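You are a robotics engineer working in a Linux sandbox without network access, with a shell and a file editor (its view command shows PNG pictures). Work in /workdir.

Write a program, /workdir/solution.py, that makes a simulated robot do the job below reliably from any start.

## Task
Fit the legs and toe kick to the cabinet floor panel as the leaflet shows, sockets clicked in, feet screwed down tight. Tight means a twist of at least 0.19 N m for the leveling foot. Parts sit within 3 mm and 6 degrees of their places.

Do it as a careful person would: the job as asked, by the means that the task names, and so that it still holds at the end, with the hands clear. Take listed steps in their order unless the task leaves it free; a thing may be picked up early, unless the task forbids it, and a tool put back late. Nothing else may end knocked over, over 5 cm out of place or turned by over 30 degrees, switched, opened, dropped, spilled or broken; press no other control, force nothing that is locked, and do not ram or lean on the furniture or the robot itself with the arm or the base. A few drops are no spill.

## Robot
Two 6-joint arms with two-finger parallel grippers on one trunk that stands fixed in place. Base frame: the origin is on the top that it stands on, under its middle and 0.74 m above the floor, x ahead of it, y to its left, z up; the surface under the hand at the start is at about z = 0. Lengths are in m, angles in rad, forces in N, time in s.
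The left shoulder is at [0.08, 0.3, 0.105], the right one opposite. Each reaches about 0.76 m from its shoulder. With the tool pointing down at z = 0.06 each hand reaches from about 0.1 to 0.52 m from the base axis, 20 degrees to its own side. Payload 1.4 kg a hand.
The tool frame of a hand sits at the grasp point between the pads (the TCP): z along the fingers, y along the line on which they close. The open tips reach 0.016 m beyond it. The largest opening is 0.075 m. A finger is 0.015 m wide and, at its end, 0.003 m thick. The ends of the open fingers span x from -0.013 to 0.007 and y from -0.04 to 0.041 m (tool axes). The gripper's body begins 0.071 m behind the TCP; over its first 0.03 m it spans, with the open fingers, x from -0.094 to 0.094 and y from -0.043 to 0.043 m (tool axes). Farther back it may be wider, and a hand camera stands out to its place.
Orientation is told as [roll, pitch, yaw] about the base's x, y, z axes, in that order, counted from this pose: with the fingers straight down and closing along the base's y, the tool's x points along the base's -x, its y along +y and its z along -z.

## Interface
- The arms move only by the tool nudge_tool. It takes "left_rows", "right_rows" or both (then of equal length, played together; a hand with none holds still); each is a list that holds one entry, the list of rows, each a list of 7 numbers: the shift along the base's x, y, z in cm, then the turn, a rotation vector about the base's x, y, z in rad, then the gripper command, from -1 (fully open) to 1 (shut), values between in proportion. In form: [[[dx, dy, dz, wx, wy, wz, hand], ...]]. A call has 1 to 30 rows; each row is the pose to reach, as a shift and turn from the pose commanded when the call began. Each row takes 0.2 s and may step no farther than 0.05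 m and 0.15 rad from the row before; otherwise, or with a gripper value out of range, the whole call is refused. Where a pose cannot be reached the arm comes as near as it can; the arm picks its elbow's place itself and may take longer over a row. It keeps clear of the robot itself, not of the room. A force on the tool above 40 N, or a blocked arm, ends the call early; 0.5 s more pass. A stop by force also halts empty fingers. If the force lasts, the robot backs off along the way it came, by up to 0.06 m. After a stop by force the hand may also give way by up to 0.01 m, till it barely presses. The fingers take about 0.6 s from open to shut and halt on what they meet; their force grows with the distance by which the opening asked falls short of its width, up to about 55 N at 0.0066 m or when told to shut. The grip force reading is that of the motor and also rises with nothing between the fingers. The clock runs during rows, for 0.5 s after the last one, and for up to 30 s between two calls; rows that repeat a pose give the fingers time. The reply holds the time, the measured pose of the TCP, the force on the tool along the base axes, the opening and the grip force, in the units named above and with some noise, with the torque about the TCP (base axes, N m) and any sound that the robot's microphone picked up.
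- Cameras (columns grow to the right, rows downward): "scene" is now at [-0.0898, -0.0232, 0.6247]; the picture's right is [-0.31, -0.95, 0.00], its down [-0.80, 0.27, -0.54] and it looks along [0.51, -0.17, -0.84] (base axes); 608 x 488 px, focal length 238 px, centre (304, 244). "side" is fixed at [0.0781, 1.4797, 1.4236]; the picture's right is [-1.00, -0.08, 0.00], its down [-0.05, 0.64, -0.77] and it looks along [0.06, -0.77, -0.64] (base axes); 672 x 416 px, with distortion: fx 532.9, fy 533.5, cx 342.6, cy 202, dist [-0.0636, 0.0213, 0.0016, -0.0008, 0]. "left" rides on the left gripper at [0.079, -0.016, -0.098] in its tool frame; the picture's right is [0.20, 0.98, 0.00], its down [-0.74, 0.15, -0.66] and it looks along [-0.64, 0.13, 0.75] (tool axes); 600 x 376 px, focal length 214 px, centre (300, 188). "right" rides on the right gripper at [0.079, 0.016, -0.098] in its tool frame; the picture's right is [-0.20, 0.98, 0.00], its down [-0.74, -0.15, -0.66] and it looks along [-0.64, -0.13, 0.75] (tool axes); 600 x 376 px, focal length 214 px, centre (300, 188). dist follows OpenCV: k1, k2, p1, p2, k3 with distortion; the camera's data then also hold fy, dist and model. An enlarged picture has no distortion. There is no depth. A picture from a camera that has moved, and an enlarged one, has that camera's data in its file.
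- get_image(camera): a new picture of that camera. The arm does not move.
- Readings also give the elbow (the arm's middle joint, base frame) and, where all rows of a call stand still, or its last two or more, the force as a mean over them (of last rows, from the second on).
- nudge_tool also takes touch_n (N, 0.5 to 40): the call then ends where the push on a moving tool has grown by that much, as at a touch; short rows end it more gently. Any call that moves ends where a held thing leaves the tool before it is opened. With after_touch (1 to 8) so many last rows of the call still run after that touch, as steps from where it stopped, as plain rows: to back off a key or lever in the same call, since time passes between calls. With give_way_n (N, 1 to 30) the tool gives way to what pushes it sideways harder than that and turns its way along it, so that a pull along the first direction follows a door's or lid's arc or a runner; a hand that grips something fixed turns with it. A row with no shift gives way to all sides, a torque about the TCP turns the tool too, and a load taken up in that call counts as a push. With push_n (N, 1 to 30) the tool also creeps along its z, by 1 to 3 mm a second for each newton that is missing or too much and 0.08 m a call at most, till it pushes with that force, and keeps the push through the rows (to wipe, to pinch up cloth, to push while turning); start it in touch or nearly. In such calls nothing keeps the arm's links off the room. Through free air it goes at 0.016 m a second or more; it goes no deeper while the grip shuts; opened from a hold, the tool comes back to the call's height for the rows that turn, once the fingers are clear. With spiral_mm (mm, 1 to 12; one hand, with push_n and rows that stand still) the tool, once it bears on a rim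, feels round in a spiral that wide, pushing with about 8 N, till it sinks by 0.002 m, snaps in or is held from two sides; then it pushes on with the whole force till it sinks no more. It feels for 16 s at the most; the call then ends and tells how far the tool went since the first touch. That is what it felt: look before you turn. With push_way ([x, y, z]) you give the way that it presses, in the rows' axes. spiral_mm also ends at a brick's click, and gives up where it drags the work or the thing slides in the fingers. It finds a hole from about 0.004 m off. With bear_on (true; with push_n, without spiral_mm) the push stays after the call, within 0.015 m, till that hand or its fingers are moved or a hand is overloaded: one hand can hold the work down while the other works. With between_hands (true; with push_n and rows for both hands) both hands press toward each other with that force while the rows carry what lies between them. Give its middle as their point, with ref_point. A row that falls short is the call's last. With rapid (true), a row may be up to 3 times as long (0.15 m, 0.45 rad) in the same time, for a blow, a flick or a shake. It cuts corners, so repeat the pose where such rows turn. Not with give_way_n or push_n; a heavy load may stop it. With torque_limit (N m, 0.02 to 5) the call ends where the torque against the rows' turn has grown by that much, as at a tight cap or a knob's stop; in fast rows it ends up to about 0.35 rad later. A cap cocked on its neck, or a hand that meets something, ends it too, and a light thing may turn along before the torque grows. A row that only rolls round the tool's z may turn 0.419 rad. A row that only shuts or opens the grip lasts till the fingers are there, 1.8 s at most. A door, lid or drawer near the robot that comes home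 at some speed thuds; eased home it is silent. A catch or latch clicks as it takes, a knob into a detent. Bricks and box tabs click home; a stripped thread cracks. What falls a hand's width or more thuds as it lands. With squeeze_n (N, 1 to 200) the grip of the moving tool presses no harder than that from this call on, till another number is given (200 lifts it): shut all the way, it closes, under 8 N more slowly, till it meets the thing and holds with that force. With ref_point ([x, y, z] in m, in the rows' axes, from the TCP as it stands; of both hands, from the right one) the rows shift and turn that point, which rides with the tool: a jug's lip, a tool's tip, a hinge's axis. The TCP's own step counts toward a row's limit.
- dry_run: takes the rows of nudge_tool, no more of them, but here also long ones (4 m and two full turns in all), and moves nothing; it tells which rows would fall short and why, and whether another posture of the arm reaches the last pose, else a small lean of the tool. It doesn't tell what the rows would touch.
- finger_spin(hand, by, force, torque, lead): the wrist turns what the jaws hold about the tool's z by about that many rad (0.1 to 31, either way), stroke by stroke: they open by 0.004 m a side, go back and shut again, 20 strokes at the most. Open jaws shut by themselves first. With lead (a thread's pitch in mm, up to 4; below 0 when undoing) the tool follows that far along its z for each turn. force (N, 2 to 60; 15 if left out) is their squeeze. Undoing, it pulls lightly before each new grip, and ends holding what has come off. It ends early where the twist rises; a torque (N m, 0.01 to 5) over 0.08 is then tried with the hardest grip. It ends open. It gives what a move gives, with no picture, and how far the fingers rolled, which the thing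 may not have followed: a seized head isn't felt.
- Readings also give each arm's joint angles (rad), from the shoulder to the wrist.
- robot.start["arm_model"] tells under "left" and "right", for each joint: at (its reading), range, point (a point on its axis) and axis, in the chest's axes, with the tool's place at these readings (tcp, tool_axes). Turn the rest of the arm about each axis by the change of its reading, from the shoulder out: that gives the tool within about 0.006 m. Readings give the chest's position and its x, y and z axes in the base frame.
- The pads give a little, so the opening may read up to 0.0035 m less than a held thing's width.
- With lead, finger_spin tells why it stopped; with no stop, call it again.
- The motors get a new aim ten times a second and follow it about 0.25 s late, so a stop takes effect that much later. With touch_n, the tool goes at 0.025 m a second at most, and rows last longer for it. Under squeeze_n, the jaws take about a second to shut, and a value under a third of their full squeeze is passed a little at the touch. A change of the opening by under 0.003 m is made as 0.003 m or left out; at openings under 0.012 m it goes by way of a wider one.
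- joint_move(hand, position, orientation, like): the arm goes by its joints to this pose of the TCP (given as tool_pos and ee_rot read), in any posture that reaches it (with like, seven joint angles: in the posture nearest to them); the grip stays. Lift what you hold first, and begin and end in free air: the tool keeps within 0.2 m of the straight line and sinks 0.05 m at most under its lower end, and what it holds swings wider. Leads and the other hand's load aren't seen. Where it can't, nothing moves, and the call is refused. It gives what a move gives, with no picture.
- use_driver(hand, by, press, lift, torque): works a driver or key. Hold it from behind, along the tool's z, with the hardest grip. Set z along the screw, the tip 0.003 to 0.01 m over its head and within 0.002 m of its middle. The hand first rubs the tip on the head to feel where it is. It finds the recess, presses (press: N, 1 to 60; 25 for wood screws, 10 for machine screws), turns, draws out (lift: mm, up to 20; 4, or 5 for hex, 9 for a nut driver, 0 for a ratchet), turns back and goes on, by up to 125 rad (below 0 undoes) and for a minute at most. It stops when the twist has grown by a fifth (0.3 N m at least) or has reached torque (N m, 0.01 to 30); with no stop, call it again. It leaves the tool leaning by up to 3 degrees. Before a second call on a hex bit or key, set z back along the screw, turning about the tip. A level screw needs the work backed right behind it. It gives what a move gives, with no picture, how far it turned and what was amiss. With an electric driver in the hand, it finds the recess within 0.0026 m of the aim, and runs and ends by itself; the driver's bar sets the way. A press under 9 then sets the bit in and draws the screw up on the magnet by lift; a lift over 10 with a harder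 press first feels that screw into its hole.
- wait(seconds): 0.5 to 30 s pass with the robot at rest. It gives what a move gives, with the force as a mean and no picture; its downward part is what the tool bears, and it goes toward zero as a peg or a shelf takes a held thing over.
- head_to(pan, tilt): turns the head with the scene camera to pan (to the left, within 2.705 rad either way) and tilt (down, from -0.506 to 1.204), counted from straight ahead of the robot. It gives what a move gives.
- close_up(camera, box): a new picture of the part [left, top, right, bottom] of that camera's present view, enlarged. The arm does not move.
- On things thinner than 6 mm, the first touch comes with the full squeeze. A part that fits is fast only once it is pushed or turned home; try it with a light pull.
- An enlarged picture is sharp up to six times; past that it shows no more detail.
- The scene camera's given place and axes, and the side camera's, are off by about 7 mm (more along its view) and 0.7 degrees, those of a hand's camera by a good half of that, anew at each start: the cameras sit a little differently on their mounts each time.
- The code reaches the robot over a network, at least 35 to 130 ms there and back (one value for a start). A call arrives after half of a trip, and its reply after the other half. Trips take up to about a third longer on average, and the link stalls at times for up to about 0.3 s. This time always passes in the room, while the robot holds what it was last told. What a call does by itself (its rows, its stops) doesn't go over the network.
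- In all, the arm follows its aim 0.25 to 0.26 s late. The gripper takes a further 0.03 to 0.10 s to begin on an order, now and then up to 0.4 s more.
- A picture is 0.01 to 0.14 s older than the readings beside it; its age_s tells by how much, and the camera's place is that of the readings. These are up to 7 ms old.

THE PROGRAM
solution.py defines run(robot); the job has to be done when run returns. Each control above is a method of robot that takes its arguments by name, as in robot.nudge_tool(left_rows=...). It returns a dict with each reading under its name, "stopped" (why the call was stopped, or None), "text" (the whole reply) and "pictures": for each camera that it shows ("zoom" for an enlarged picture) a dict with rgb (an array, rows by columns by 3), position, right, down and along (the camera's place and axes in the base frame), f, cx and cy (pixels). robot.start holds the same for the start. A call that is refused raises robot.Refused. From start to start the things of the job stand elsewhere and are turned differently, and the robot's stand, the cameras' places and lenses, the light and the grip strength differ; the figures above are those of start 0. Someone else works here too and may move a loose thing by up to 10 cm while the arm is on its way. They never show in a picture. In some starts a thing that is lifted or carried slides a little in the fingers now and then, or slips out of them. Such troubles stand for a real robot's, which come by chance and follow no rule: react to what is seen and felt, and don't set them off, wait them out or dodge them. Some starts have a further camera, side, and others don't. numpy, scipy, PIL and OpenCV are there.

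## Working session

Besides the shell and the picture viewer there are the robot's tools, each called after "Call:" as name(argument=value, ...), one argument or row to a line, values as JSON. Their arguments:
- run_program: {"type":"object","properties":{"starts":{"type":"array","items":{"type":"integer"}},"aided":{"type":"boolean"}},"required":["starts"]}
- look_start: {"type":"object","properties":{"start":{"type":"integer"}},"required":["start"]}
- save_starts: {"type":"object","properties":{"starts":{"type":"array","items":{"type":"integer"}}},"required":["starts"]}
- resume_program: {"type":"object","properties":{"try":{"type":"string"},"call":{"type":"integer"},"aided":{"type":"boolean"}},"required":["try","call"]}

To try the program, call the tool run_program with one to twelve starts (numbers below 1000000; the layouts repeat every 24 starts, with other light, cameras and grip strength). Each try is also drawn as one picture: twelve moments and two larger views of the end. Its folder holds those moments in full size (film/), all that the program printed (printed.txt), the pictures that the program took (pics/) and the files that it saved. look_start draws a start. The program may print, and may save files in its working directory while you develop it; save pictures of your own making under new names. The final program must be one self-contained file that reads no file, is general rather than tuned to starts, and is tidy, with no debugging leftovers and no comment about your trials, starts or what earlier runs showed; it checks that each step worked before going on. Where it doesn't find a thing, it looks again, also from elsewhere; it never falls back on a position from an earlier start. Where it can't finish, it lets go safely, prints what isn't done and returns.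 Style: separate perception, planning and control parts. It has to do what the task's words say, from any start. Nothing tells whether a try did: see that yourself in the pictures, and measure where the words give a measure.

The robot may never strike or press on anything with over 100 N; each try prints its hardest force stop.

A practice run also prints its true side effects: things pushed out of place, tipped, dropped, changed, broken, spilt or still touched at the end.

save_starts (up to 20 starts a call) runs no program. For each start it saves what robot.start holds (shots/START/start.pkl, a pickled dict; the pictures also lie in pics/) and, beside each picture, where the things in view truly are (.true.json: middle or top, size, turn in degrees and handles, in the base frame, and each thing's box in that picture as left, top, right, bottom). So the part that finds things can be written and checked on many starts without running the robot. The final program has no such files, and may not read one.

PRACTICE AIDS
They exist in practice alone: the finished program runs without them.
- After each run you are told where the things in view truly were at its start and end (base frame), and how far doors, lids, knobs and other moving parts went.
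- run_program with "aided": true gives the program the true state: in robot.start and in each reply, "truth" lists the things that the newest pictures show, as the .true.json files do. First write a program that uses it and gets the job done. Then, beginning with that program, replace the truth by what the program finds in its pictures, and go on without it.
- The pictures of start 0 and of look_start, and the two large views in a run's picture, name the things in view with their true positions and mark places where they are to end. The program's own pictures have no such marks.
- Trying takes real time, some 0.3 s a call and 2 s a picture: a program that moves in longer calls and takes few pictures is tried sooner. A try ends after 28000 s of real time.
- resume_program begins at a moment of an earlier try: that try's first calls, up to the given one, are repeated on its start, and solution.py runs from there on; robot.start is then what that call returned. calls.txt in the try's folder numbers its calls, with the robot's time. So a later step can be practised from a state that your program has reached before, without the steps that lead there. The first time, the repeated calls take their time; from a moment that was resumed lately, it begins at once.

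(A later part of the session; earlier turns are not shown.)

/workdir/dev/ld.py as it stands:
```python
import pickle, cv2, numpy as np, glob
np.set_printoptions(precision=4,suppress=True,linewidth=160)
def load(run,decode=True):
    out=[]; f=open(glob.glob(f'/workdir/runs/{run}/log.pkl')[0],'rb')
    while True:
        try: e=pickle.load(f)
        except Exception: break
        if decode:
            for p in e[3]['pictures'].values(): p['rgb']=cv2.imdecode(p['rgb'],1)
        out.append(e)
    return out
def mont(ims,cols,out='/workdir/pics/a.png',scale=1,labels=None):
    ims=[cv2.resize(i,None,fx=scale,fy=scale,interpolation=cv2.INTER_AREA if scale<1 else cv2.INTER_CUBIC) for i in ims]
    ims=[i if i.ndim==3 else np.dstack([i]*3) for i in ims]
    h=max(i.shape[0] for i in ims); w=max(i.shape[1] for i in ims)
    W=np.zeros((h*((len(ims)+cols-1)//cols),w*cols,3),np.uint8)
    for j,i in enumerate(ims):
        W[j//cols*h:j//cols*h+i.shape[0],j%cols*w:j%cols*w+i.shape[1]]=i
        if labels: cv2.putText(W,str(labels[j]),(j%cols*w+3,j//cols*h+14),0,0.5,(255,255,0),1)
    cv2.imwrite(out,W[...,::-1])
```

Call:
run_program(
  starts=[75,1055,1099,1043,1083,23,1011,1081,1091,1040,1073,1050],
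  aided=true,
)

```text
start 75: the program ran to its end; ended at 1408 s after 857 calls; force stops 0; side effects: none; picture: runs/046_start75/film.png
truly, at the start (base frame, m): leg post middle [0.21, -0.425, 0.057], turned -90.0 degrees; leg post middle [0.28, -0.425, 0.057], turned -90.0 degrees; leg post middle [0.35, -0.425, 0.057], turned -90.0 degrees; leg post middle [0.42, -0.425, 0.057], turned -90.0 degrees; kick board clip middle [0.383, 0.155, 0.015], turned -98.0 degrees; kick board clip middle [0.486, 0.231, 0.015], turned -94.0 degrees; toe kick board middle [0.365, 0.08, 0.042], turned 0.0 degrees; leg socket middle [0.122, 0.125, 0.019], turned -91.0 degrees; leveling foot middle [0.106, -0.465, 0.02], turned -71.0 degrees; leg socket middle [0.135, 0.214, 0.019], turned -70.0 degrees; leveling foot middle [0.192, -0.537, 0.02], turned -100.0 degrees; leg socket middle [0.263, 0.159, 0.019], turned -62.0 degrees; leveling foot middle [0.298, -0.516, 0.02], turned -79.0 degrees; leg socket middle [0.291, 0.249, 0.019], turned -32.0 degrees; leveling foot middle [0.29, -0.605, 0.02], turned -83.0 degrees; cabinet floor panel middle [0.3, -0.17, 0.009], turned -90.0 degrees
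truly, at the end (base frame, m): leg post middle [0.224, -0.305, 0.075], turned -31.0 degrees; leg post middle [0.225, -0.035, 0.075], turned 27.0 degrees; leg post middle [0.355, -0.035, 0.075], turned -31.0 degrees; leg post middle [0.355, -0.305, 0.075], turned -87.0 degrees; kick board clip middle [0.369, -0.305, 0.038], turned -90.0 degrees; kick board clip middle [0.37, -0.035, 0.038], turned -91.0 degrees; toe kick board middle [0.4, -0.169, 0.062], turned 90.0 degrees; leg socket middle [0.355, -0.305, 0.027], turned -150.0 degrees; leveling foot middle [0.224, -0.305, 0.124], turned -40.0 degrees; leg socket middle [0.224, -0.305, 0.027], turned -91.0 degrees; leveling foot middle [0.225, -0.035, 0.124], turned -49.0 degrees; leg socket middle [0.225, -0.035, 0.027], turned -31.0 degrees; leveling foot middle [0.355, -0.035, 0.124], turned 70.0 degrees; leg socket middle [0.355, -0.035, 0.027], turned -35.0 degrees; leveling foot middle [0.355, -0.305, 0.124], turned -77.0 degrees; cabinet floor panel middle [0.3, -0.17, 0.009], turned -90.0 degrees
All parts are fitted and the feet are tight.

start 1055: the program ran to its end; ended at 1380 s after 853 calls; force stops 0; side effects: none; picture: runs/046_start1055/film.png
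truly, at the start (base frame, m): leg post middle [0.21, -0.425, 0.057], turned -90.0 degrees; leg post middle [0.28, -0.425, 0.057], turned -90.0 degrees; leg post middle [0.35, -0.425, 0.057], turned -90.0 degrees; leg post middle [0.42, -0.425, 0.057], turned -90.0 degrees; kick board clip middle [0.483, 0.17, 0.015], turned -86.0 degrees; kick board clip middle [0.516, 0.259, 0.015], turned -86.0 degrees; toe kick board middle [0.365, 0.08, 0.042], turned 0.0 degrees; leg socket middle [0.19, 0.174, 0.019], turned -99.0 degrees; leveling foot middle [0.084, -0.509, 0.02], turned -65.0 degrees; leg socket middle [0.088, 0.123, 0.019], turned -64.0 degrees; leveling foot middle [0.146, -0.627, 0.02], turned -45.0 degrees; leg socket middle [0.293, 0.159, 0.019], turned -74.0 degrees; leveling foot middle [0.248, -0.512, 0.02], turned -76.0 degrees; leg socket middle [0.271, 0.275, 0.019], turned -89.0 degrees; leveling foot middle [0.352, -0.536, 0.02], turned -41.0 degrees; screw box middle [0.358, -0.891, 0.238], turned -86.0 degrees
truly, at the end (base frame, m): leg post middle [0.225, -0.305, 0.075], turned -94.0 degrees; leg post middle [0.225, -0.035, 0.075], turned 27.0 degrees; leg post middle [0.355, -0.305, 0.075], turned -88.0 degrees; leg post middle [0.355, -0.035, 0.075], turned -28.0 degrees; kick board clip middle [0.37, -0.306, 0.038], turned -91.0 degrees; kick board clip middle [0.37, -0.036, 0.038], turned -90.0 degrees; toe kick board middle [0.4, -0.17, 0.062], turned 90.0 degrees; leg socket middle [0.355, -0.305, 0.027], turned 148.0 degrees; leveling foot middle [0.225, -0.305, 0.124], turned 33.0 degrees; leg socket middle [0.225, -0.305, 0.027], turned -30.0 degrees; leveling foot middle [0.225, -0.035, 0.124], turned 25.0 degrees; leg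 socket middle [0.355, -0.035, 0.027], turned -31.0 degrees; leveling foot middle [0.355, -0.305, 0.124], turned 36.0 degrees; leveling foot middle [0.356, -0.035, 0.124], turned 75.0 degrees; cabinet floor panel middle [0.3, -0.17, 0.009], turned -90.0 degrees
Setback: the toe kick board can't be found
Setback: the leveling foot is not where it was
All parts are fitted and the feet are tight.

start 1099: the program ran to its end; ended at 1429 s after 832 calls; force stops 0; side effects: none; picture: runs/046_start1099/film.png
truly, at the start (base frame, m): leg post middle [0.21, -0.425, 0.057], turned -90.0 degrees; leg post middle [0.28, -0.425, 0.057], turned -90.0 degrees; leg post middle [0.35, -0.425, 0.057], turned -90.0 degrees; leg post middle [0.42, -0.425, 0.057], turned -90.0 degrees; kick board clip middle [0.383, 0.165, 0.015], turned -85.0 degrees; kick board clip middle [0.512, 0.181, 0.015], turned -62.0 degrees; toe kick board middle [0.365, 0.08, 0.042], turned 0.0 degrees; leg socket middle [0.113, 0.142, 0.019], turned -79.0 degrees; leveling foot middle [0.129, -0.51, 0.02], turned -110.0 degrees; leg socket middle [0.159, 0.227, 0.019], turned -53.0 degrees; leveling foot middle [0.17, -0.633, 0.02], turned -88.0 degrees; leg socket middle [0.292, 0.165, 0.019], turned -68.0 degrees; leveling foot middle [0.321, -0.508, 0.02], turned -81.0 degrees; leg socket middle [0.256, 0.298, 0.019], turned -45.0 degrees; leveling foot middle [0.245, -0.632, 0.02], turned -96.0 degrees; screw box middle [0.358, -0.891, 0.238], turned -86.0 degrees
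truly, at the end (base frame, m): leg post middle [0.225, -0.306, 0.075], turned 28.0 degrees; leg post middle [0.224, -0.036, 0.075], turned -34.0 degrees; leg post middle [0.355, -0.305, 0.075], turned -92.0 degrees; leg post middle [0.354, -0.035, 0.075], turned -29.0 degrees; kick board clip middle [0.369, -0.035, 0.038], turned -90.0 degrees; kick board clip middle [0.37, -0.305, 0.038], turned -90.0 degrees; toe kick board middle [0.4, -0.17, 0.062], turned 90.0 degrees; leg socket middle [0.355, -0.305, 0.027], turned 90.0 degrees; leveling foot middle [0.225, -0.306, 0.124], turned 32.0 degrees; leg socket middle [0.225, -0.306, 0.027], turned -30.0 degrees; leveling foot middle [0.224, -0.035, 0.124], turned -29.0 degrees; leg socket middle [0.224, -0.036, 0.027], turned -90.0 degrees; leveling foot middle [0.355, -0.035, 0.124], turned 31.0 degrees; leg socket middle [0.354, -0.035, 0.027], turned -150.0 degrees; leveling foot middle [0.355, -0.305, 0.124], turned -107.0 degrees; cabinet floor panel middle [0.3, -0.17, 0.009], turned -90.0 degrees
All parts are fitted and the feet are tight.

start 1043: the program ran to its end; ended at 1263 s after 771 calls; force stops 0; side effects: none; picture: runs/046_start1043/film.png
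truly, at the start (base frame, m): leg post middle [0.21, -0.225, 0.057], turned -90.0 degrees; leg post middle [0.28, -0.225, 0.057], turned -90.0 degrees; leg post middle [0.35, -0.225, 0.057], turned -90.0 degrees; leg post middle [0.42, -0.225, 0.057], turned -90.0 degrees; kick board clip middle [0.356, 0.35, 0.015], turned -95.0 degrees; kick board clip middle [0.39, 0.475, 0.015], turned -87.0 degrees; toe kick board middle [0.365, 0.28, 0.042], turned 0.0 degrees; leg socket middle [0.183, 0.339, 0.019], turned -100.0 degrees; leveling foot middle [0.13, -0.222, 0.02], turned -91.0 degrees; leg socket middle [0.196, 0.488, 0.019], turned -44.0 degrees; leveling foot middle [0.206, -0.321, 0.02], turned -100.0 degrees; leg socket middle [0.27, 0.369, 0.019], turned -83.0 degrees; leveling foot middle [0.412, -0.33, 0.02], turned -113.0 degrees; leg socket middle [0.294, 0.469, 0.019], turned -59.0 degrees; leveling foot middle [0.257, -0.436, 0.02], turned -94.0 degrees; cabinet floor panel middle [0.3, 0.03, 0.009], turned -90.0 degrees
truly, at the end (base frame, m): leg post middle [0.354, 0.165, 0.075], turned -26.0 degrees; leg post middle [0.223, -0.105, 0.075], turned -31.0 degrees; leg post middle [0.354, -0.105, 0.075], turned -87.0 degrees; leg post middle [0.224, 0.165, 0.075], turned 27.0 degrees; kick board clip middle [0.369, 0.165, 0.038], turned -90.0 degrees; kick board clip middle [0.369, -0.105, 0.038], turned -90.0 degrees; toe kick board middle [0.399, 0.029, 0.062], turned -90.0 degrees; leg socket middle [0.224, -0.105, 0.027], turned -150.0 degrees; leveling foot middle [0.223, -0.106, 0.125], turned -165.0 degrees; leg socket middle [0.224, 0.165, 0.027], turned -91.0 degrees; leveling foot middle [0.224, 0.165, 0.124], turned -67.0 degrees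; leg socket middle [0.354, 0.165, 0.027], turned -150.0 degrees; leveling foot middle [0.354, -0.105, 0.124], turned -81.0 degrees; leg socket middle [0.354, -0.105, 0.027], turned 150.0 degrees; leveling foot middle [0.354, 0.165, 0.124], turned -54.0 degrees; screw box middle [0.358, -0.691, 0.238], turned -86.0 degrees
Setback: the kick board clip is not where it was
All parts are fitted and the feet are tight.

start 1083: the program ran to its end; ended at 1419 s after 856 calls; force stops 0; side effects: none; picture: runs/046_start1083/film.png
truly, at the start (base frame, m): leg post middle [0.21, -0.425, 0.057], turned -90.0 degrees; leg post middle [0.28, -0.425, 0.057], turned -90.0 degrees; leg post middle [0.35, -0.425, 0.057], turned -90.0 degrees; leg post middle [0.42, -0.425, 0.057], turned -90.0 degrees; kick board clip middle [0.383, 0.155, 0.015], turned -98.0 degrees; kick board clip middle [0.486, 0.231, 0.015], turned -94.0 degrees; toe kick board middle [0.365, 0.08, 0.042], turned 0.0 degrees; leg socket middle [0.122, 0.125, 0.019], turned -91.0 degrees; leveling foot middle [0.106, -0.465, 0.02], turned -71.0 degrees; leg socket middle [0.135, 0.214, 0.019], turned -70.0 degrees; leveling foot middle [0.192, -0.537, 0.02], turned -100.0 degrees; leg socket middle [0.263, 0.159, 0.019], turned -62.0 degrees; leveling foot middle [0.298, -0.516, 0.02], turned -79.0 degrees; leg socket middle [0.291, 0.249, 0.019], turned -32.0 degrees; leveling foot middle [0.29, -0.605, 0.02], turned -83.0 degrees; screw box middle [0.358, -0.891, 0.238], turned -86.0 degrees
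truly, at the end (base frame, m): leg post middle [0.224, -0.305, 0.075], turned -33.0 degrees; leg post middle [0.225, -0.035, 0.075], turned -33.0 degrees; leg post middle [0.355, -0.305, 0.075], turned -87.0 degrees; leg post middle [0.355, -0.035, 0.075], turned -26.0 degrees; kick board clip middle [0.369, -0.305, 0.038], turned -90.0 degrees; kick board clip middle [0.37, -0.035, 0.038], turned -90.0 degrees; toe kick board middle [0.4, -0.172, 0.062], turned 90.0 degrees; leg socket middle [0.355, -0.305, 0.027], turned -150.0 degrees; leveling foot middle [0.224, -0.306, 0.124], turned -53.0 degrees; leg socket middle [0.225, -0.305, 0.027], turned -90.0 degrees; leveling foot middle [0.225, -0.034, 0.124], turned -53.0 degrees; leg socket middle [0.225, -0.035, 0.027], turned -151.0 degrees; leveling foot middle [0.356, -0.035, 0.124], turned 37.0 degrees; leg socket middle [0.355, -0.035, 0.027], turned -30.0 degrees; leveling foot middle [0.355, -0.305, 0.124], turned -77.0 degrees; cabinet floor panel middle [0.3, -0.17, 0.009], turned -90.0 degrees
All parts are fitted and the feet are tight.

start 23: the program ran to its end; ended at 1543 s after 948 calls; force stops 0; side effects: none; picture: runs/046_start23/film.png
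truly, at the start (base frame, m): leg post middle [0.21, -0.425, 0.057], turned -90.0 degrees; leg post middle [0.28, -0.425, 0.057], turned -90.0 degrees; leg post middle [0.35, -0.425, 0.057], turned -90.0 degrees; leg post middle [0.42, -0.425, 0.057], turned -90.0 degrees; kick board clip middle [0.483, 0.17, 0.015], turned -86.0 degrees; kick board clip middle [0.516, 0.259, 0.015], turned -86.0 degrees; toe kick board middle [0.365, 0.08, 0.042], turned 0.0 degrees; leg socket middle [0.19, 0.174, 0.019], turned -99.0 degrees; leveling foot middle [0.084, -0.509, 0.02], turned -65.0 degrees; leg socket middle [0.088, 0.123, 0.019], turned -64.0 degrees; leveling foot middle [0.146, -0.627, 0.02], turned -45.0 degrees; leg socket middle [0.293, 0.159, 0.019], turned -74.0 degrees; leveling foot middle [0.248, -0.512, 0.02], turned -76.0 degrees; leg socket middle [0.271, 0.275, 0.019], turned -89.0 degrees; leveling foot middle [0.352, -0.536, 0.02], turned -41.0 degrees; screw box middle [0.359, -0.89, 0.298], turned -88.0 degrees
truly, at the end (base frame, m): leg post middle [0.225, -0.305, 0.076], turned -101.0 degrees; leg post middle [0.224, -0.035, 0.075], turned 26.0 degrees; leg post middle [0.354, -0.305, 0.075], turned -86.0 degrees; leg post middle [0.354, -0.035, 0.075], turned -26.0 degrees; kick board clip middle [0.369, -0.305, 0.038], turned -90.0 degrees; kick board clip middle [0.369, -0.035, 0.038], turned -90.0 degrees; toe kick board middle [0.399, -0.17, 0.062], turned 90.0 degrees; leg socket middle [0.354, -0.305, 0.027], turned 150.0 degrees; leveling foot middle [0.225, -0.306, 0.125], turned 81.0 degrees; leg socket middle [0.224, -0.305, 0.028], turned 81.0 degrees; leveling foot middle [0.224, -0.035, 0.124], turned 25.0 degrees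; leg socket middle [0.224, -0.035, 0.027], turned -90.0 degrees; leveling foot middle [0.354, -0.305, 0.124], turned 28.0 degrees; leg socket middle [0.354, -0.035, 0.027], turned -150.0 degrees; leveling foot middle [0.354, -0.035, 0.124], turned 87.0 degrees; cabinet floor panel middle [0.299, -0.17, 0.009], turned -90.0 degrees
Setback: the toe kick board doesn't sit in its place
Setback: the toe kick board doesn't sit in its place
All parts are fitted and the feet are tight.

start 1011: the program ran to its end; ended at 1422 s after 889 calls; force stops 0; side effects: none; picture: runs/046_start1011/film.png
truly, at the start (base frame, m): leg post middle [0.21, -0.425, 0.057], turned -90.0 degrees; leg post middle [0.28, -0.425, 0.057], turned -90.0 degrees; leg post middle [0.35, -0.425, 0.057], turned -90.0 degrees; leg post middle [0.42, -0.425, 0.057], turned -90.0 degrees; kick board clip middle [0.383, 0.155, 0.015], turned -98.0 degrees; kick board clip middle [0.486, 0.231, 0.015], turned -94.0 degrees; toe kick board middle [0.365, 0.08, 0.042], turned 0.0 degrees; leg socket middle [0.122, 0.125, 0.019], turned -91.0 degrees; leveling foot middle [0.106, -0.465, 0.02], turned -71.0 degrees; leg socket middle [0.135, 0.214, 0.019], turned -70.0 degrees; leveling foot middle [0.192, -0.537, 0.02], turned -100.0 degrees; leg socket middle [0.263, 0.159, 0.019], turned -62.0 degrees; leveling foot middle [0.298, -0.516, 0.02], turned -79.0 degrees; leg socket middle [0.291, 0.249, 0.019], turned -32.0 degrees; leveling foot middle [0.29, -0.605, 0.02], turned -83.0 degrees; screw box middle [0.358, -0.891, 0.238], turned -86.0 degrees
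truly, at the end (base frame, m): leg post middle [0.225, -0.305, 0.075], turned -34.0 degrees; leg post middle [0.225, -0.035, 0.075], turned -34.0 degrees; leg post middle [0.355, -0.305, 0.075], turned -87.0 degrees; leg post middle [0.356, -0.035, 0.075], turned -26.0 degrees; kick board clip middle [0.37, -0.306, 0.038], turned -90.0 degrees; kick board clip middle [0.37, -0.036, 0.038], turned -90.0 degrees; toe kick board middle [0.401, -0.169, 0.062], turned 90.0 degrees; leg socket middle [0.355, -0.305, 0.027], turned -151.0 degrees; leveling foot middle [0.225, -0.305, 0.124], turned -52.0 degrees; leg socket middle [0.225, -0.305, 0.027], turned -90.0 degrees; leveling foot middle [0.225, -0.035, 0.124], turned -52.0 degrees; leg socket middle [0.225, -0.035, 0.027], turned -151.0 degrees; leveling foot middle [0.356, -0.035, 0.124], turned 56.0 degrees; leg socket middle [0.355, -0.035, 0.027], turned -30.0 degrees; leveling foot middle [0.356, -0.305, 0.124], turned -77.0 degrees; cabinet floor panel middle [0.3, -0.17, 0.009], turned -90.0 degrees
Setback: the toe kick board doesn't sit in its place
All parts are fitted and the feet are tight.

start 1081: the program ran to its end; ended at 1637 s after 930 calls; force stops 0; side effects: none; picture: runs/046_start1081/film.png
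truly, at the start (base frame, m): leg post middle [0.21, -0.425, 0.057], turned -90.0 degrees; leg post middle [0.28, -0.425, 0.057], turned -90.0 degrees; leg post middle [0.35, -0.425, 0.057], turned -90.0 degrees; leg post middle [0.42, -0.425, 0.057], turned -90.0 degrees; kick board clip middle [0.399, 0.171, 0.015], turned -74.0 degrees; kick board clip middle [0.392, 0.279, 0.015], turned -89.0 degrees; toe kick board middle [0.365, 0.08, 0.042], turned 0.0 degrees; leg socket middle [0.149, 0.159, 0.019], turned -90.0 degrees; leveling foot middle [0.113, -0.508, 0.02], turned -76.0 degrees; leg socket middle [0.195, 0.249, 0.019], turned -96.0 degrees; leveling foot middle [0.109, -0.594, 0.02], turned -56.0 degrees; leg socket middle [0.285, 0.158, 0.019], turned -79.0 degrees; leveling foot middle [0.378, -0.549, 0.02], turned -77.0 degrees; leg socket middle [0.289, 0.273, 0.019], turned -31.0 degrees; leveling foot middle [0.264, -0.51, 0.02], turned -72.0 degrees; screw box middle [0.358, -0.891, 0.238], turned -86.0 degrees
truly, at the end (base frame, m): leg post middle [0.225, -0.305, 0.075], turned -29.0 degrees; leg post middle [0.225, -0.035, 0.075], turned -30.0 degrees; leg post middle [0.355, -0.035, 0.075], turned -29.0 degrees; leg post middle [0.356, -0.304, 0.075], turned -91.0 degrees; kick board clip middle [0.37, -0.304, 0.038], turned -90.0 degrees; kick board clip middle [0.37, -0.035, 0.038], turned -90.0 degrees; toe kick board middle [0.4, -0.169, 0.062], turned 90.0 degrees; leg socket middle [0.225, -0.305, 0.027], turned -152.0 degrees; leveling foot middle [0.225, -0.306, 0.124], turned 56.0 degrees; leg socket middle [0.225, -0.035, 0.027], turned 150.0 degrees; leveling foot middle [0.225, -0.034, 0.124], turned 48.0 degrees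; leg socket middle [0.355, -0.304, 0.027], turned 146.0 degrees; leveling foot middle [0.355, -0.035, 0.124], turned 45.0 degrees; leg socket middle [0.355, -0.034, 0.027], turned -93.0 degrees; leveling foot middle [0.356, -0.304, 0.124], turned 35.0 degrees; cabinet floor panel middle [0.3, -0.17, 0.009], turned -90.0 degrees
Setback: stopped in row 4 (right hand): the held thing left the tool; the commanded pose is now the
Setback: the toe kick board doesn't sit in its place
All parts are fitted and the feet are tight.

start 1091: the program ran to its end; ended at 1652 s after 973 calls; force stops 0; side effects: none; picture: runs/046_start1091/film.png
truly, at the start (base frame, m): leg post middle [0.21, -0.225, 0.057], turned -90.0 degrees; leg post middle [0.28, -0.225, 0.057], turned -90.0 degrees; leg post middle [0.35, -0.225, 0.057], turned -90.0 degrees; leg post middle [0.42, -0.225, 0.057], turned -90.0 degrees; kick board clip middle [0.356, 0.35, 0.015], turned -95.0 degrees; kick board clip middle [0.39, 0.475, 0.015], turned -87.0 degrees; toe kick board middle [0.365, 0.28, 0.042], turned 0.0 degrees; leg socket middle [0.183, 0.339, 0.019], turned -100.0 degrees; leveling foot middle [0.13, -0.222, 0.02], turned -91.0 degrees; leg socket middle [0.196, 0.488, 0.019], turned -44.0 degrees; leveling foot middle [0.206, -0.321, 0.02], turned -100.0 degrees; leg socket middle [0.27, 0.369, 0.019], turned -83.0 degrees; leveling foot middle [0.412, -0.33, 0.02], turned -113.0 degrees; leg socket middle [0.294, 0.469, 0.019], turned -59.0 degrees; leveling foot middle [0.257, -0.436, 0.02], turned -94.0 degrees; cabinet floor panel middle [0.3, 0.03, 0.009], turned -90.0 degrees
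truly, at the end (base frame, m): leg post middle [0.356, 0.165, 0.075], turned -26.0 degrees; leg post middle [0.225, -0.104, 0.075], turned -32.0 degrees; leg post middle [0.355, -0.104, 0.075], turned -88.0 degrees; leg post middle [0.225, 0.165, 0.075], turned 29.0 degrees; kick board clip middle [0.37, -0.105, 0.038], turned -90.0 degrees; kick board clip middle [0.37, 0.165, 0.038], turned -90.0 degrees; toe kick board middle [0.4, 0.03, 0.062], turned -90.0 degrees; leg socket middle [0.225, -0.105, 0.027], turned 89.0 degrees; leveling foot middle [0.225, -0.105, 0.124], turned 35.0 degrees; leg socket middle [0.355, 0.165, 0.027], turned -90.0 degrees; leveling foot middle [0.225, 0.166, 0.124], turned -69.0 degrees; leg socket middle [0.225, 0.165, 0.027], turned -90.0 degrees; leveling foot middle [0.356, 0.165, 0.124], turned -5.0 degrees; leg socket middle [0.355, -0.105, 0.027], turned 150.0 degrees; leveling foot middle [0.355, -0.104, 0.124], turned -60.0 degrees; screw box middle [0.358, -0.691, 0.238], turned -86.0 degrees
Setback: the leveling foot doesn't go in
Setback: the leveling foot doesn't go in
Setback: the leveling foot doesn't go in
All parts are fitted and the feet are tight.

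start 1040: the program ran to its end; ended at 1492 s after 918 calls; force stops 1, the hardest at 40 N; side effects: none; picture: runs/046_start1040/film.png
truly, at the start (base frame, m): leg post middle [0.21, -0.425, 0.057], turned -90.0 degrees; leg post middle [0.28, -0.425, 0.057], turned -90.0 degrees; leg post middle [0.35, -0.425, 0.057], turned -90.0 degrees; leg post middle [0.42, -0.425, 0.057], turned -90.0 degrees; kick board clip middle [0.477, 0.172, 0.015], turned -71.0 degrees; kick board clip middle [0.414, 0.269, 0.015], turned -85.0 degrees; toe kick board middle [0.365, 0.08, 0.042], turned 0.0 degrees; leg socket middle [0.096, 0.077, 0.019], turned -124.0 degrees; leveling foot middle [0.098, -0.506, 0.02], turned -97.0 degrees; leg socket middle [0.177, 0.17, 0.019], turned -74.0 degrees; leveling foot middle [0.125, -0.611, 0.02], turned -70.0 degrees; leg socket middle [0.292, 0.165, 0.019], turned -68.0 degrees; leveling foot middle [0.335, -0.507, 0.02], turned -70.0 degrees; leg socket middle [0.191, 0.287, 0.019], turned -68.0 degrees; leveling foot middle [0.392, -0.634, 0.02], turned -50.0 degrees; screw box middle [0.358, -0.891, 0.238], turned -86.0 degrees
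truly, at the end (base frame, m): leg post middle [0.225, -0.305, 0.076], turned -35.0 degrees; leg post middle [0.224, -0.034, 0.076], turned 29.0 degrees; leg post middle [0.355, -0.305, 0.075], turned -86.0 degrees; leg post middle [0.355, -0.035, 0.075], turned -27.0 degrees; kick board clip middle [0.37, -0.305, 0.038], turned -90.0 degrees; kick board clip middle [0.37, -0.035, 0.038], turned -90.0 degrees; toe kick board middle [0.4, -0.171, 0.062], turned 90.0 degrees; leg socket middle [0.355, -0.305, 0.027], turned -30.0 degrees; leveling foot middle [0.225, -0.305, 0.125], turned 39.0 degrees; leg socket middle [0.225, -0.035, 0.028], turned -90.0 degrees; leveling foot middle [0.223, -0.033, 0.125], turned 4.0 degrees; leg socket middle [0.355, -0.035, 0.027], turned 90.0 degrees; leveling foot middle [0.355, -0.035, 0.124], turned 54.0 degrees; leg socket middle [0.225, -0.305, 0.028], turned 29.0 degrees; leveling foot middle [0.355, -0.305, 0.124], turned -36.0 degrees; cabinet floor panel middle [0.3, -0.17, 0.009], turned -90.0 degrees
Setback: the toe kick board doesn't sit in its place
All parts are fitted and the feet are tight.

start 1073: the program ran to its end; ended at 1455 s after 857 calls; force stops 0; side effects: none; picture: runs/046_start1073/film.png
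truly, at the start (base frame, m): leg post middle [0.21, -0.425, 0.057], turned -90.0 degrees; leg post middle [0.28, -0.425, 0.057], turned -90.0 degrees; leg post middle [0.35, -0.425, 0.057], turned -90.0 degrees; leg post middle [0.42, -0.425, 0.057], turned -90.0 degrees; kick board clip middle [0.395, 0.156, 0.015], turned -97.0 degrees; kick board clip middle [0.392, 0.267, 0.015], turned -59.0 degrees; toe kick board middle [0.358, 0.081, 0.042], turned 0.0 degrees; leg socket middle [0.103, 0.127, 0.019], turned -85.0 degrees; leveling foot middle [0.092, -0.483, 0.02], turned -65.0 degrees; leveling foot middle [0.205, -0.631, 0.02], turned -114.0 degrees; leveling foot middle [0.3, -0.506, 0.02], turned -72.0 degrees; leg socket middle [0.263, 0.275, 0.019], turned -44.0 degrees; leveling foot middle [0.334, -0.632, 0.02], turned -37.0 degrees; screw box middle [0.358, -0.891, 0.238], turned -86.0 degrees; screw box middle [0.359, -0.89, 0.298], turned -88.0 degrees; screw box middle [0.36, -1.021, 0.238], turned -86.0 degrees
truly, at the end (base frame, m): leg post middle [0.225, -0.305, 0.075], turned -34.0 degrees; leg post middle [0.224, -0.033, 0.075], turned -31.0 degrees; leg post middle [0.355, -0.304, 0.075], turned -27.0 degrees; leg post middle [0.354, -0.034, 0.075], turned -26.0 degrees; kick board clip middle [0.37, -0.304, 0.038], turned -90.0 degrees; kick board clip middle [0.369, -0.034, 0.038], turned -90.0 degrees; toe kick board middle [0.4, -0.17, 0.062], turned 90.0 degrees; leg socket middle [0.355, -0.304, 0.027], turned 89.0 degrees; leveling foot middle [0.225, -0.306, 0.124], turned 72.0 degrees; leg socket middle [0.225, -0.305, 0.027], turned 90.0 degrees; leveling foot middle [0.224, -0.033, 0.125], turned -42.0 degrees; leg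 socket middle [0.224, -0.035, 0.028], turned -149.0 degrees; leveling foot middle [0.355, -0.034, 0.124], turned 44.0 degrees; leg socket middle [0.354, -0.034, 0.027], turned -30.0 degrees; leveling foot middle [0.356, -0.304, 0.124], turned -31.0 degrees; cabinet floor panel middle [0.3, -0.17, 0.009], turned -90.0 degrees
All parts are fitted and the feet are tight.

start 1050: the program ran to its end; ended at 1394 s after 895 calls; force stops 0; side effects: none; picture: runs/046_start1050/film.png
truly, at the start (base frame, m): leg post middle [0.16, -0.475, 0.057], turned -90.0 degrees; leg post middle [0.23, -0.475, 0.057], turned -90.0 degrees; leg post middle [0.3, -0.475, 0.057], turned -90.0 degrees; leg post middle [0.37, -0.475, 0.057], turned -90.0 degrees; kick board clip middle [0.358, 0.113, 0.015], turned -115.0 degrees; kick board clip middle [0.411, 0.21, 0.015], turned -103.0 degrees; toe kick board middle [0.315, 0.03, 0.042], turned 0.0 degrees; leg socket middle [0.147, 0.112, 0.019], turned -76.0 degrees; leveling foot middle [0.103, -0.56, 0.02], turned -127.0 degrees; leg socket middle [0.053, 0.12, 0.019], turned -115.0 degrees; leveling foot middle [0.147, -0.65, 0.02], turned -85.0 degrees; leg socket middle [0.248, 0.111, 0.019], turned -66.0 degrees; leveling foot middle [0.344, -0.592, 0.02], turned -68.0 degrees; leg socket middle [0.243, 0.192, 0.019], turned -82.0 degrees; leveling foot middle [0.221, -0.677, 0.02], turned -84.0 degrees; cabinet base leaflet middle [0.551, -0.255, 0.133], turned -95.0 degrees
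truly, at the end (base frame, m): leg post middle [0.174, -0.355, 0.075], turned -153.0 degrees; leg post middle [0.305, -0.085, 0.075], turned -28.0 degrees; leg post middle [0.175, -0.085, 0.075], turned 27.0 degrees; leg post middle [0.304, -0.355, 0.075], turned -87.0 degrees; kick board clip middle [0.319, -0.355, 0.038], turned -90.0 degrees; kick board clip middle [0.32, -0.085, 0.038], turned -90.0 degrees; toe kick board middle [0.35, -0.218, 0.062], turned 90.0 degrees; leg socket middle [0.305, -0.085, 0.027], turned -91.0 degrees; leveling foot middle [0.175, -0.085, 0.124], turned -57.0 degrees; leg socket middle [0.174, -0.354, 0.027], turned -94.0 degrees; leveling foot middle [0.304, -0.355, 0.124], turned -73.0 degrees; leg socket middle [0.304, -0.355, 0.027], turned -91.0 degrees; leveling foot middle [0.305, -0.085, 0.124], turned 14.0 degrees; leg socket middle [0.175, -0.084, 0.027], turned -151.0 degrees; leveling foot middle [0.174, -0.355, 0.124], turned 2.0 degrees; cabinet floor panel middle [0.249, -0.22, 0.009], turned -90.0 degrees
Setback: the leaflet can't be found
All parts are fitted and the feet are tight.
```

```bash
cd /workdir; rm -rf src_bak_4; cp -r src src_bak_4
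cd dev; cat > t6.py <<'E'
from ld import *
import sys,re
# history of each fitted leg: socket z/tilt, post tilt, foot offset
for run in sys.argv[1:]:
    L=load(run,False); H={}
    for e in L:
        for t in e[3].get('truth') or []:
            c=t['centre']
            if t['name']=='leg socket' and 0.025<c[2]<0.03 and c[0]>0.15 and abs(c[2]-0.019)>0.003:
                h=H.setdefault((round(c[0]/0.13),round(c[1]/0.27)),[]); v=(c[2],t.get('tilt'))
                if not h or h[-1][1]!=v: h.append((e[0],v))
    print(run)
    for k in sorted(H): print('  ',k,' '.join('%d:%.3f/%s'%(n,*v) for n,v in H[k]))
    print('  ',' '.join(re.match(r'\[(\d+)',l)[1]+':'+(l.split()[4] if 'FITTED' in l else 'tight') for l in open('/workdir/runs/%s/out.txt'%run) if 'FITTED' in l or 'foot True' in l))
E
python t6.py 046_start1040 046_start23 046_start1073 046_start1043 037_start60; grep -n "STOP" ../runs/046_start1040/out.txt | cut -c1-250
```

```text
046_start1040
   (2, -1) 195:0.028/1 865:0.028/0
   (2, 0) 143:0.028/2 767:0.028/1
   (3, -1) 110:0.027/1 303:0.027/0
   (3, 0) 80:0.027/0
   84:socket 115:socket 148:socket 202:socket 260:board 309:board 337:post 367:post 394:post 429:post 480:kick 517:kick 547:foot 615:tight 647:foot 722:tight 751:foot 813:tight 847:foot 913:tight
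046_start23
   (2, -1) 211:0.027/0 940:0.027/1 941:0.028/1
   (2, 0) 167:0.027/0
   (3, -1) 104:0.027/0
   (3, 0) 67:0.027/0
   72:socket 109:socket 172:socket 216:socket 246:board 298:board 326:post 355:post 384:post 425:post 471:kick 506:kick 541:kick 570:foot 636:tight 666:foot 732:tight 760:foot 824:tight 862:foot 944:tight
046_start1073
   (2, -1) 214:0.027/0
   (2, 0) 177:0.028/2 683:0.028/1
   (3, -1) 139:0.027/0
   (3, 0) 108:0.027/0
   113:socket 144:socket 182:socket 219:socket 247:board 296:board 324:post 352:post 380:post 416:post 462:kick 491:foot 557:tight 585:foot 658:tight 687:foot 747:tight 779:foot 853:tight
046_start1043
   (2, 0) 139:0.028/1 415:0.027/1
   (2, 1) 111:0.027/0
   (3, 0) 85:0.027/0
   (3, 1) 58:0.027/0
   63:socket 90:socket 116:socket 144:socket 176:board 206:board 235:post 262:post 291:post 318:post 362:kick 388:foot 465:tight 495:foot 555:tight 589:foot 665:tight 702:foot 768:tight
037_start60
   (2, -1) 193:0.028/1 777:0.027/1 836:0.028/1
   (2, 0) 134:0.027/0
   (3, -1) 106:0.027/1 107:0.027/0 614:0.027/1
   (3, 0) 79:0.027/0
   84:socket 111:socket 139:socket 198:socket 230:board 276:board 304:post 334:post 364:post 392:post 433:kick 461:foot 516:tight 546:foot 617:tight 646:foot 708:tight 770:foot 840:tight
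233:[80 225s]   move left t 170.8 tool [345.3 -28.7  46.4] lead [ -2   7  12 -16   6   5] F [1.1, -1.4, 1.7] T [0.32, 0.1, 0.09] w 0.0384  STOP row 6 (left hand): the force on the tool passed its limit at 40  heard: snap stops so far: 1, the hardest 
```

```bash
cd /workdir; grep -nE "SETBACK|CARRY" runs/046_start1091/out.txt | tail -14 | cut -c1-170; grep -nE "SETBACK" runs/046_start1081/out.txt runs/046_start1055/out.txt runs/046_start1050/out.txt | cut -c1-200
```

```text
529:[206 540s] CARRY left kick board clip [ 0.34  0.35 -0.  ] [ 0.35 -0.11  0.02] True 9.969449123768879 [ -7.85 -29.31 -29.31]
587:[236 602s] CARRY left leg post [ 0.2  -0.22  0.  ] [0.36 0.16 0.02] True 3.3578863794059184 [-17.43 -37.39 -47.9 ]
667:[261 654s] CARRY right leg post [ 0.35 -0.23  0.  ] [ 0.35 -0.11  0.02] True 1.9882774000259216 [  5.24 -19.54  29.69]
754:[288 710s] CARRY right leg post [ 0.42 -0.23  0.  ] [0.23 0.17 0.02] True 2.1256978015305474 [ -7.85 -29.31 -29.31]
812:[316 776s] CARRY right leg post [ 0.27 -0.23  0.  ] [ 0.22 -0.1   0.02] True 2.178085352246633 [  0. -20.   0.]
906:[343 830s] CARRY left toe kick board [0.37 0.28 0.  ] [0.4  0.03 0.03] True 3.5653316314197916 [-15.69 -15.69 -89.  ]
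993:[385 929s] CARRY right leveling foot [ 0.41 -0.33 -0.  ] [0.35 0.16 0.11] True 4.219573019015725 [-13.95 -38.34 -38.34]
1173:[492 1217s] CARRY right leveling foot [ 0.25 -0.44 -0.  ] [ 0.35 -0.1   0.11] True 2.014790873814877 [  0. -20.   0.]
1360:[585 1449s] CARRY right leveling foot [ 0.2  -0.32  0.  ] [0.23 0.17 0.11] True 3.468295961201153 [ 10.47 -28.76  39.07]
1570:[700 1768s] CARRY right leveling foot [ 0.12 -0.22 -0.  ] [ 0.22 -0.1   0.11] True 8.312482279634915 [ 0. 30.  0.]
1730:[771 2000s] SETBACK the leveling foot doesn't go in 
1868:[820 2172s] SETBACK the leveling foot doesn't go in 
2010:[869 2323s] SETBACK the leveling foot doesn't go in 
2021:[878 2346s] CARRY right leveling foot [ 0.3 -0.4  0. ] [ 0.22 -0.11  0.11] True 2.2622711760126366 [ -26.1    -6.99 -148.02]
runs/046_start1081/out.txt:595:[268 668s] SETBACK stopped in row 4 (right hand): the held thing left the tool; the commanded pose is now the measured one 
runs/046_start1081/out.txt:1106:[480 1162s] SETBACK the toe kick board doesn't sit in its place 
runs/046_start1055/out.txt:255:[54 181s] SETBACK the toe kick board can't be found 
runs/046_start1055/out.txt:1651:[739 1770s] SETBACK the leveling foot is not where it was 
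runs/046_start1050/out.txt:229:[56 180s] SETBACK the leaflet can't be found 
```

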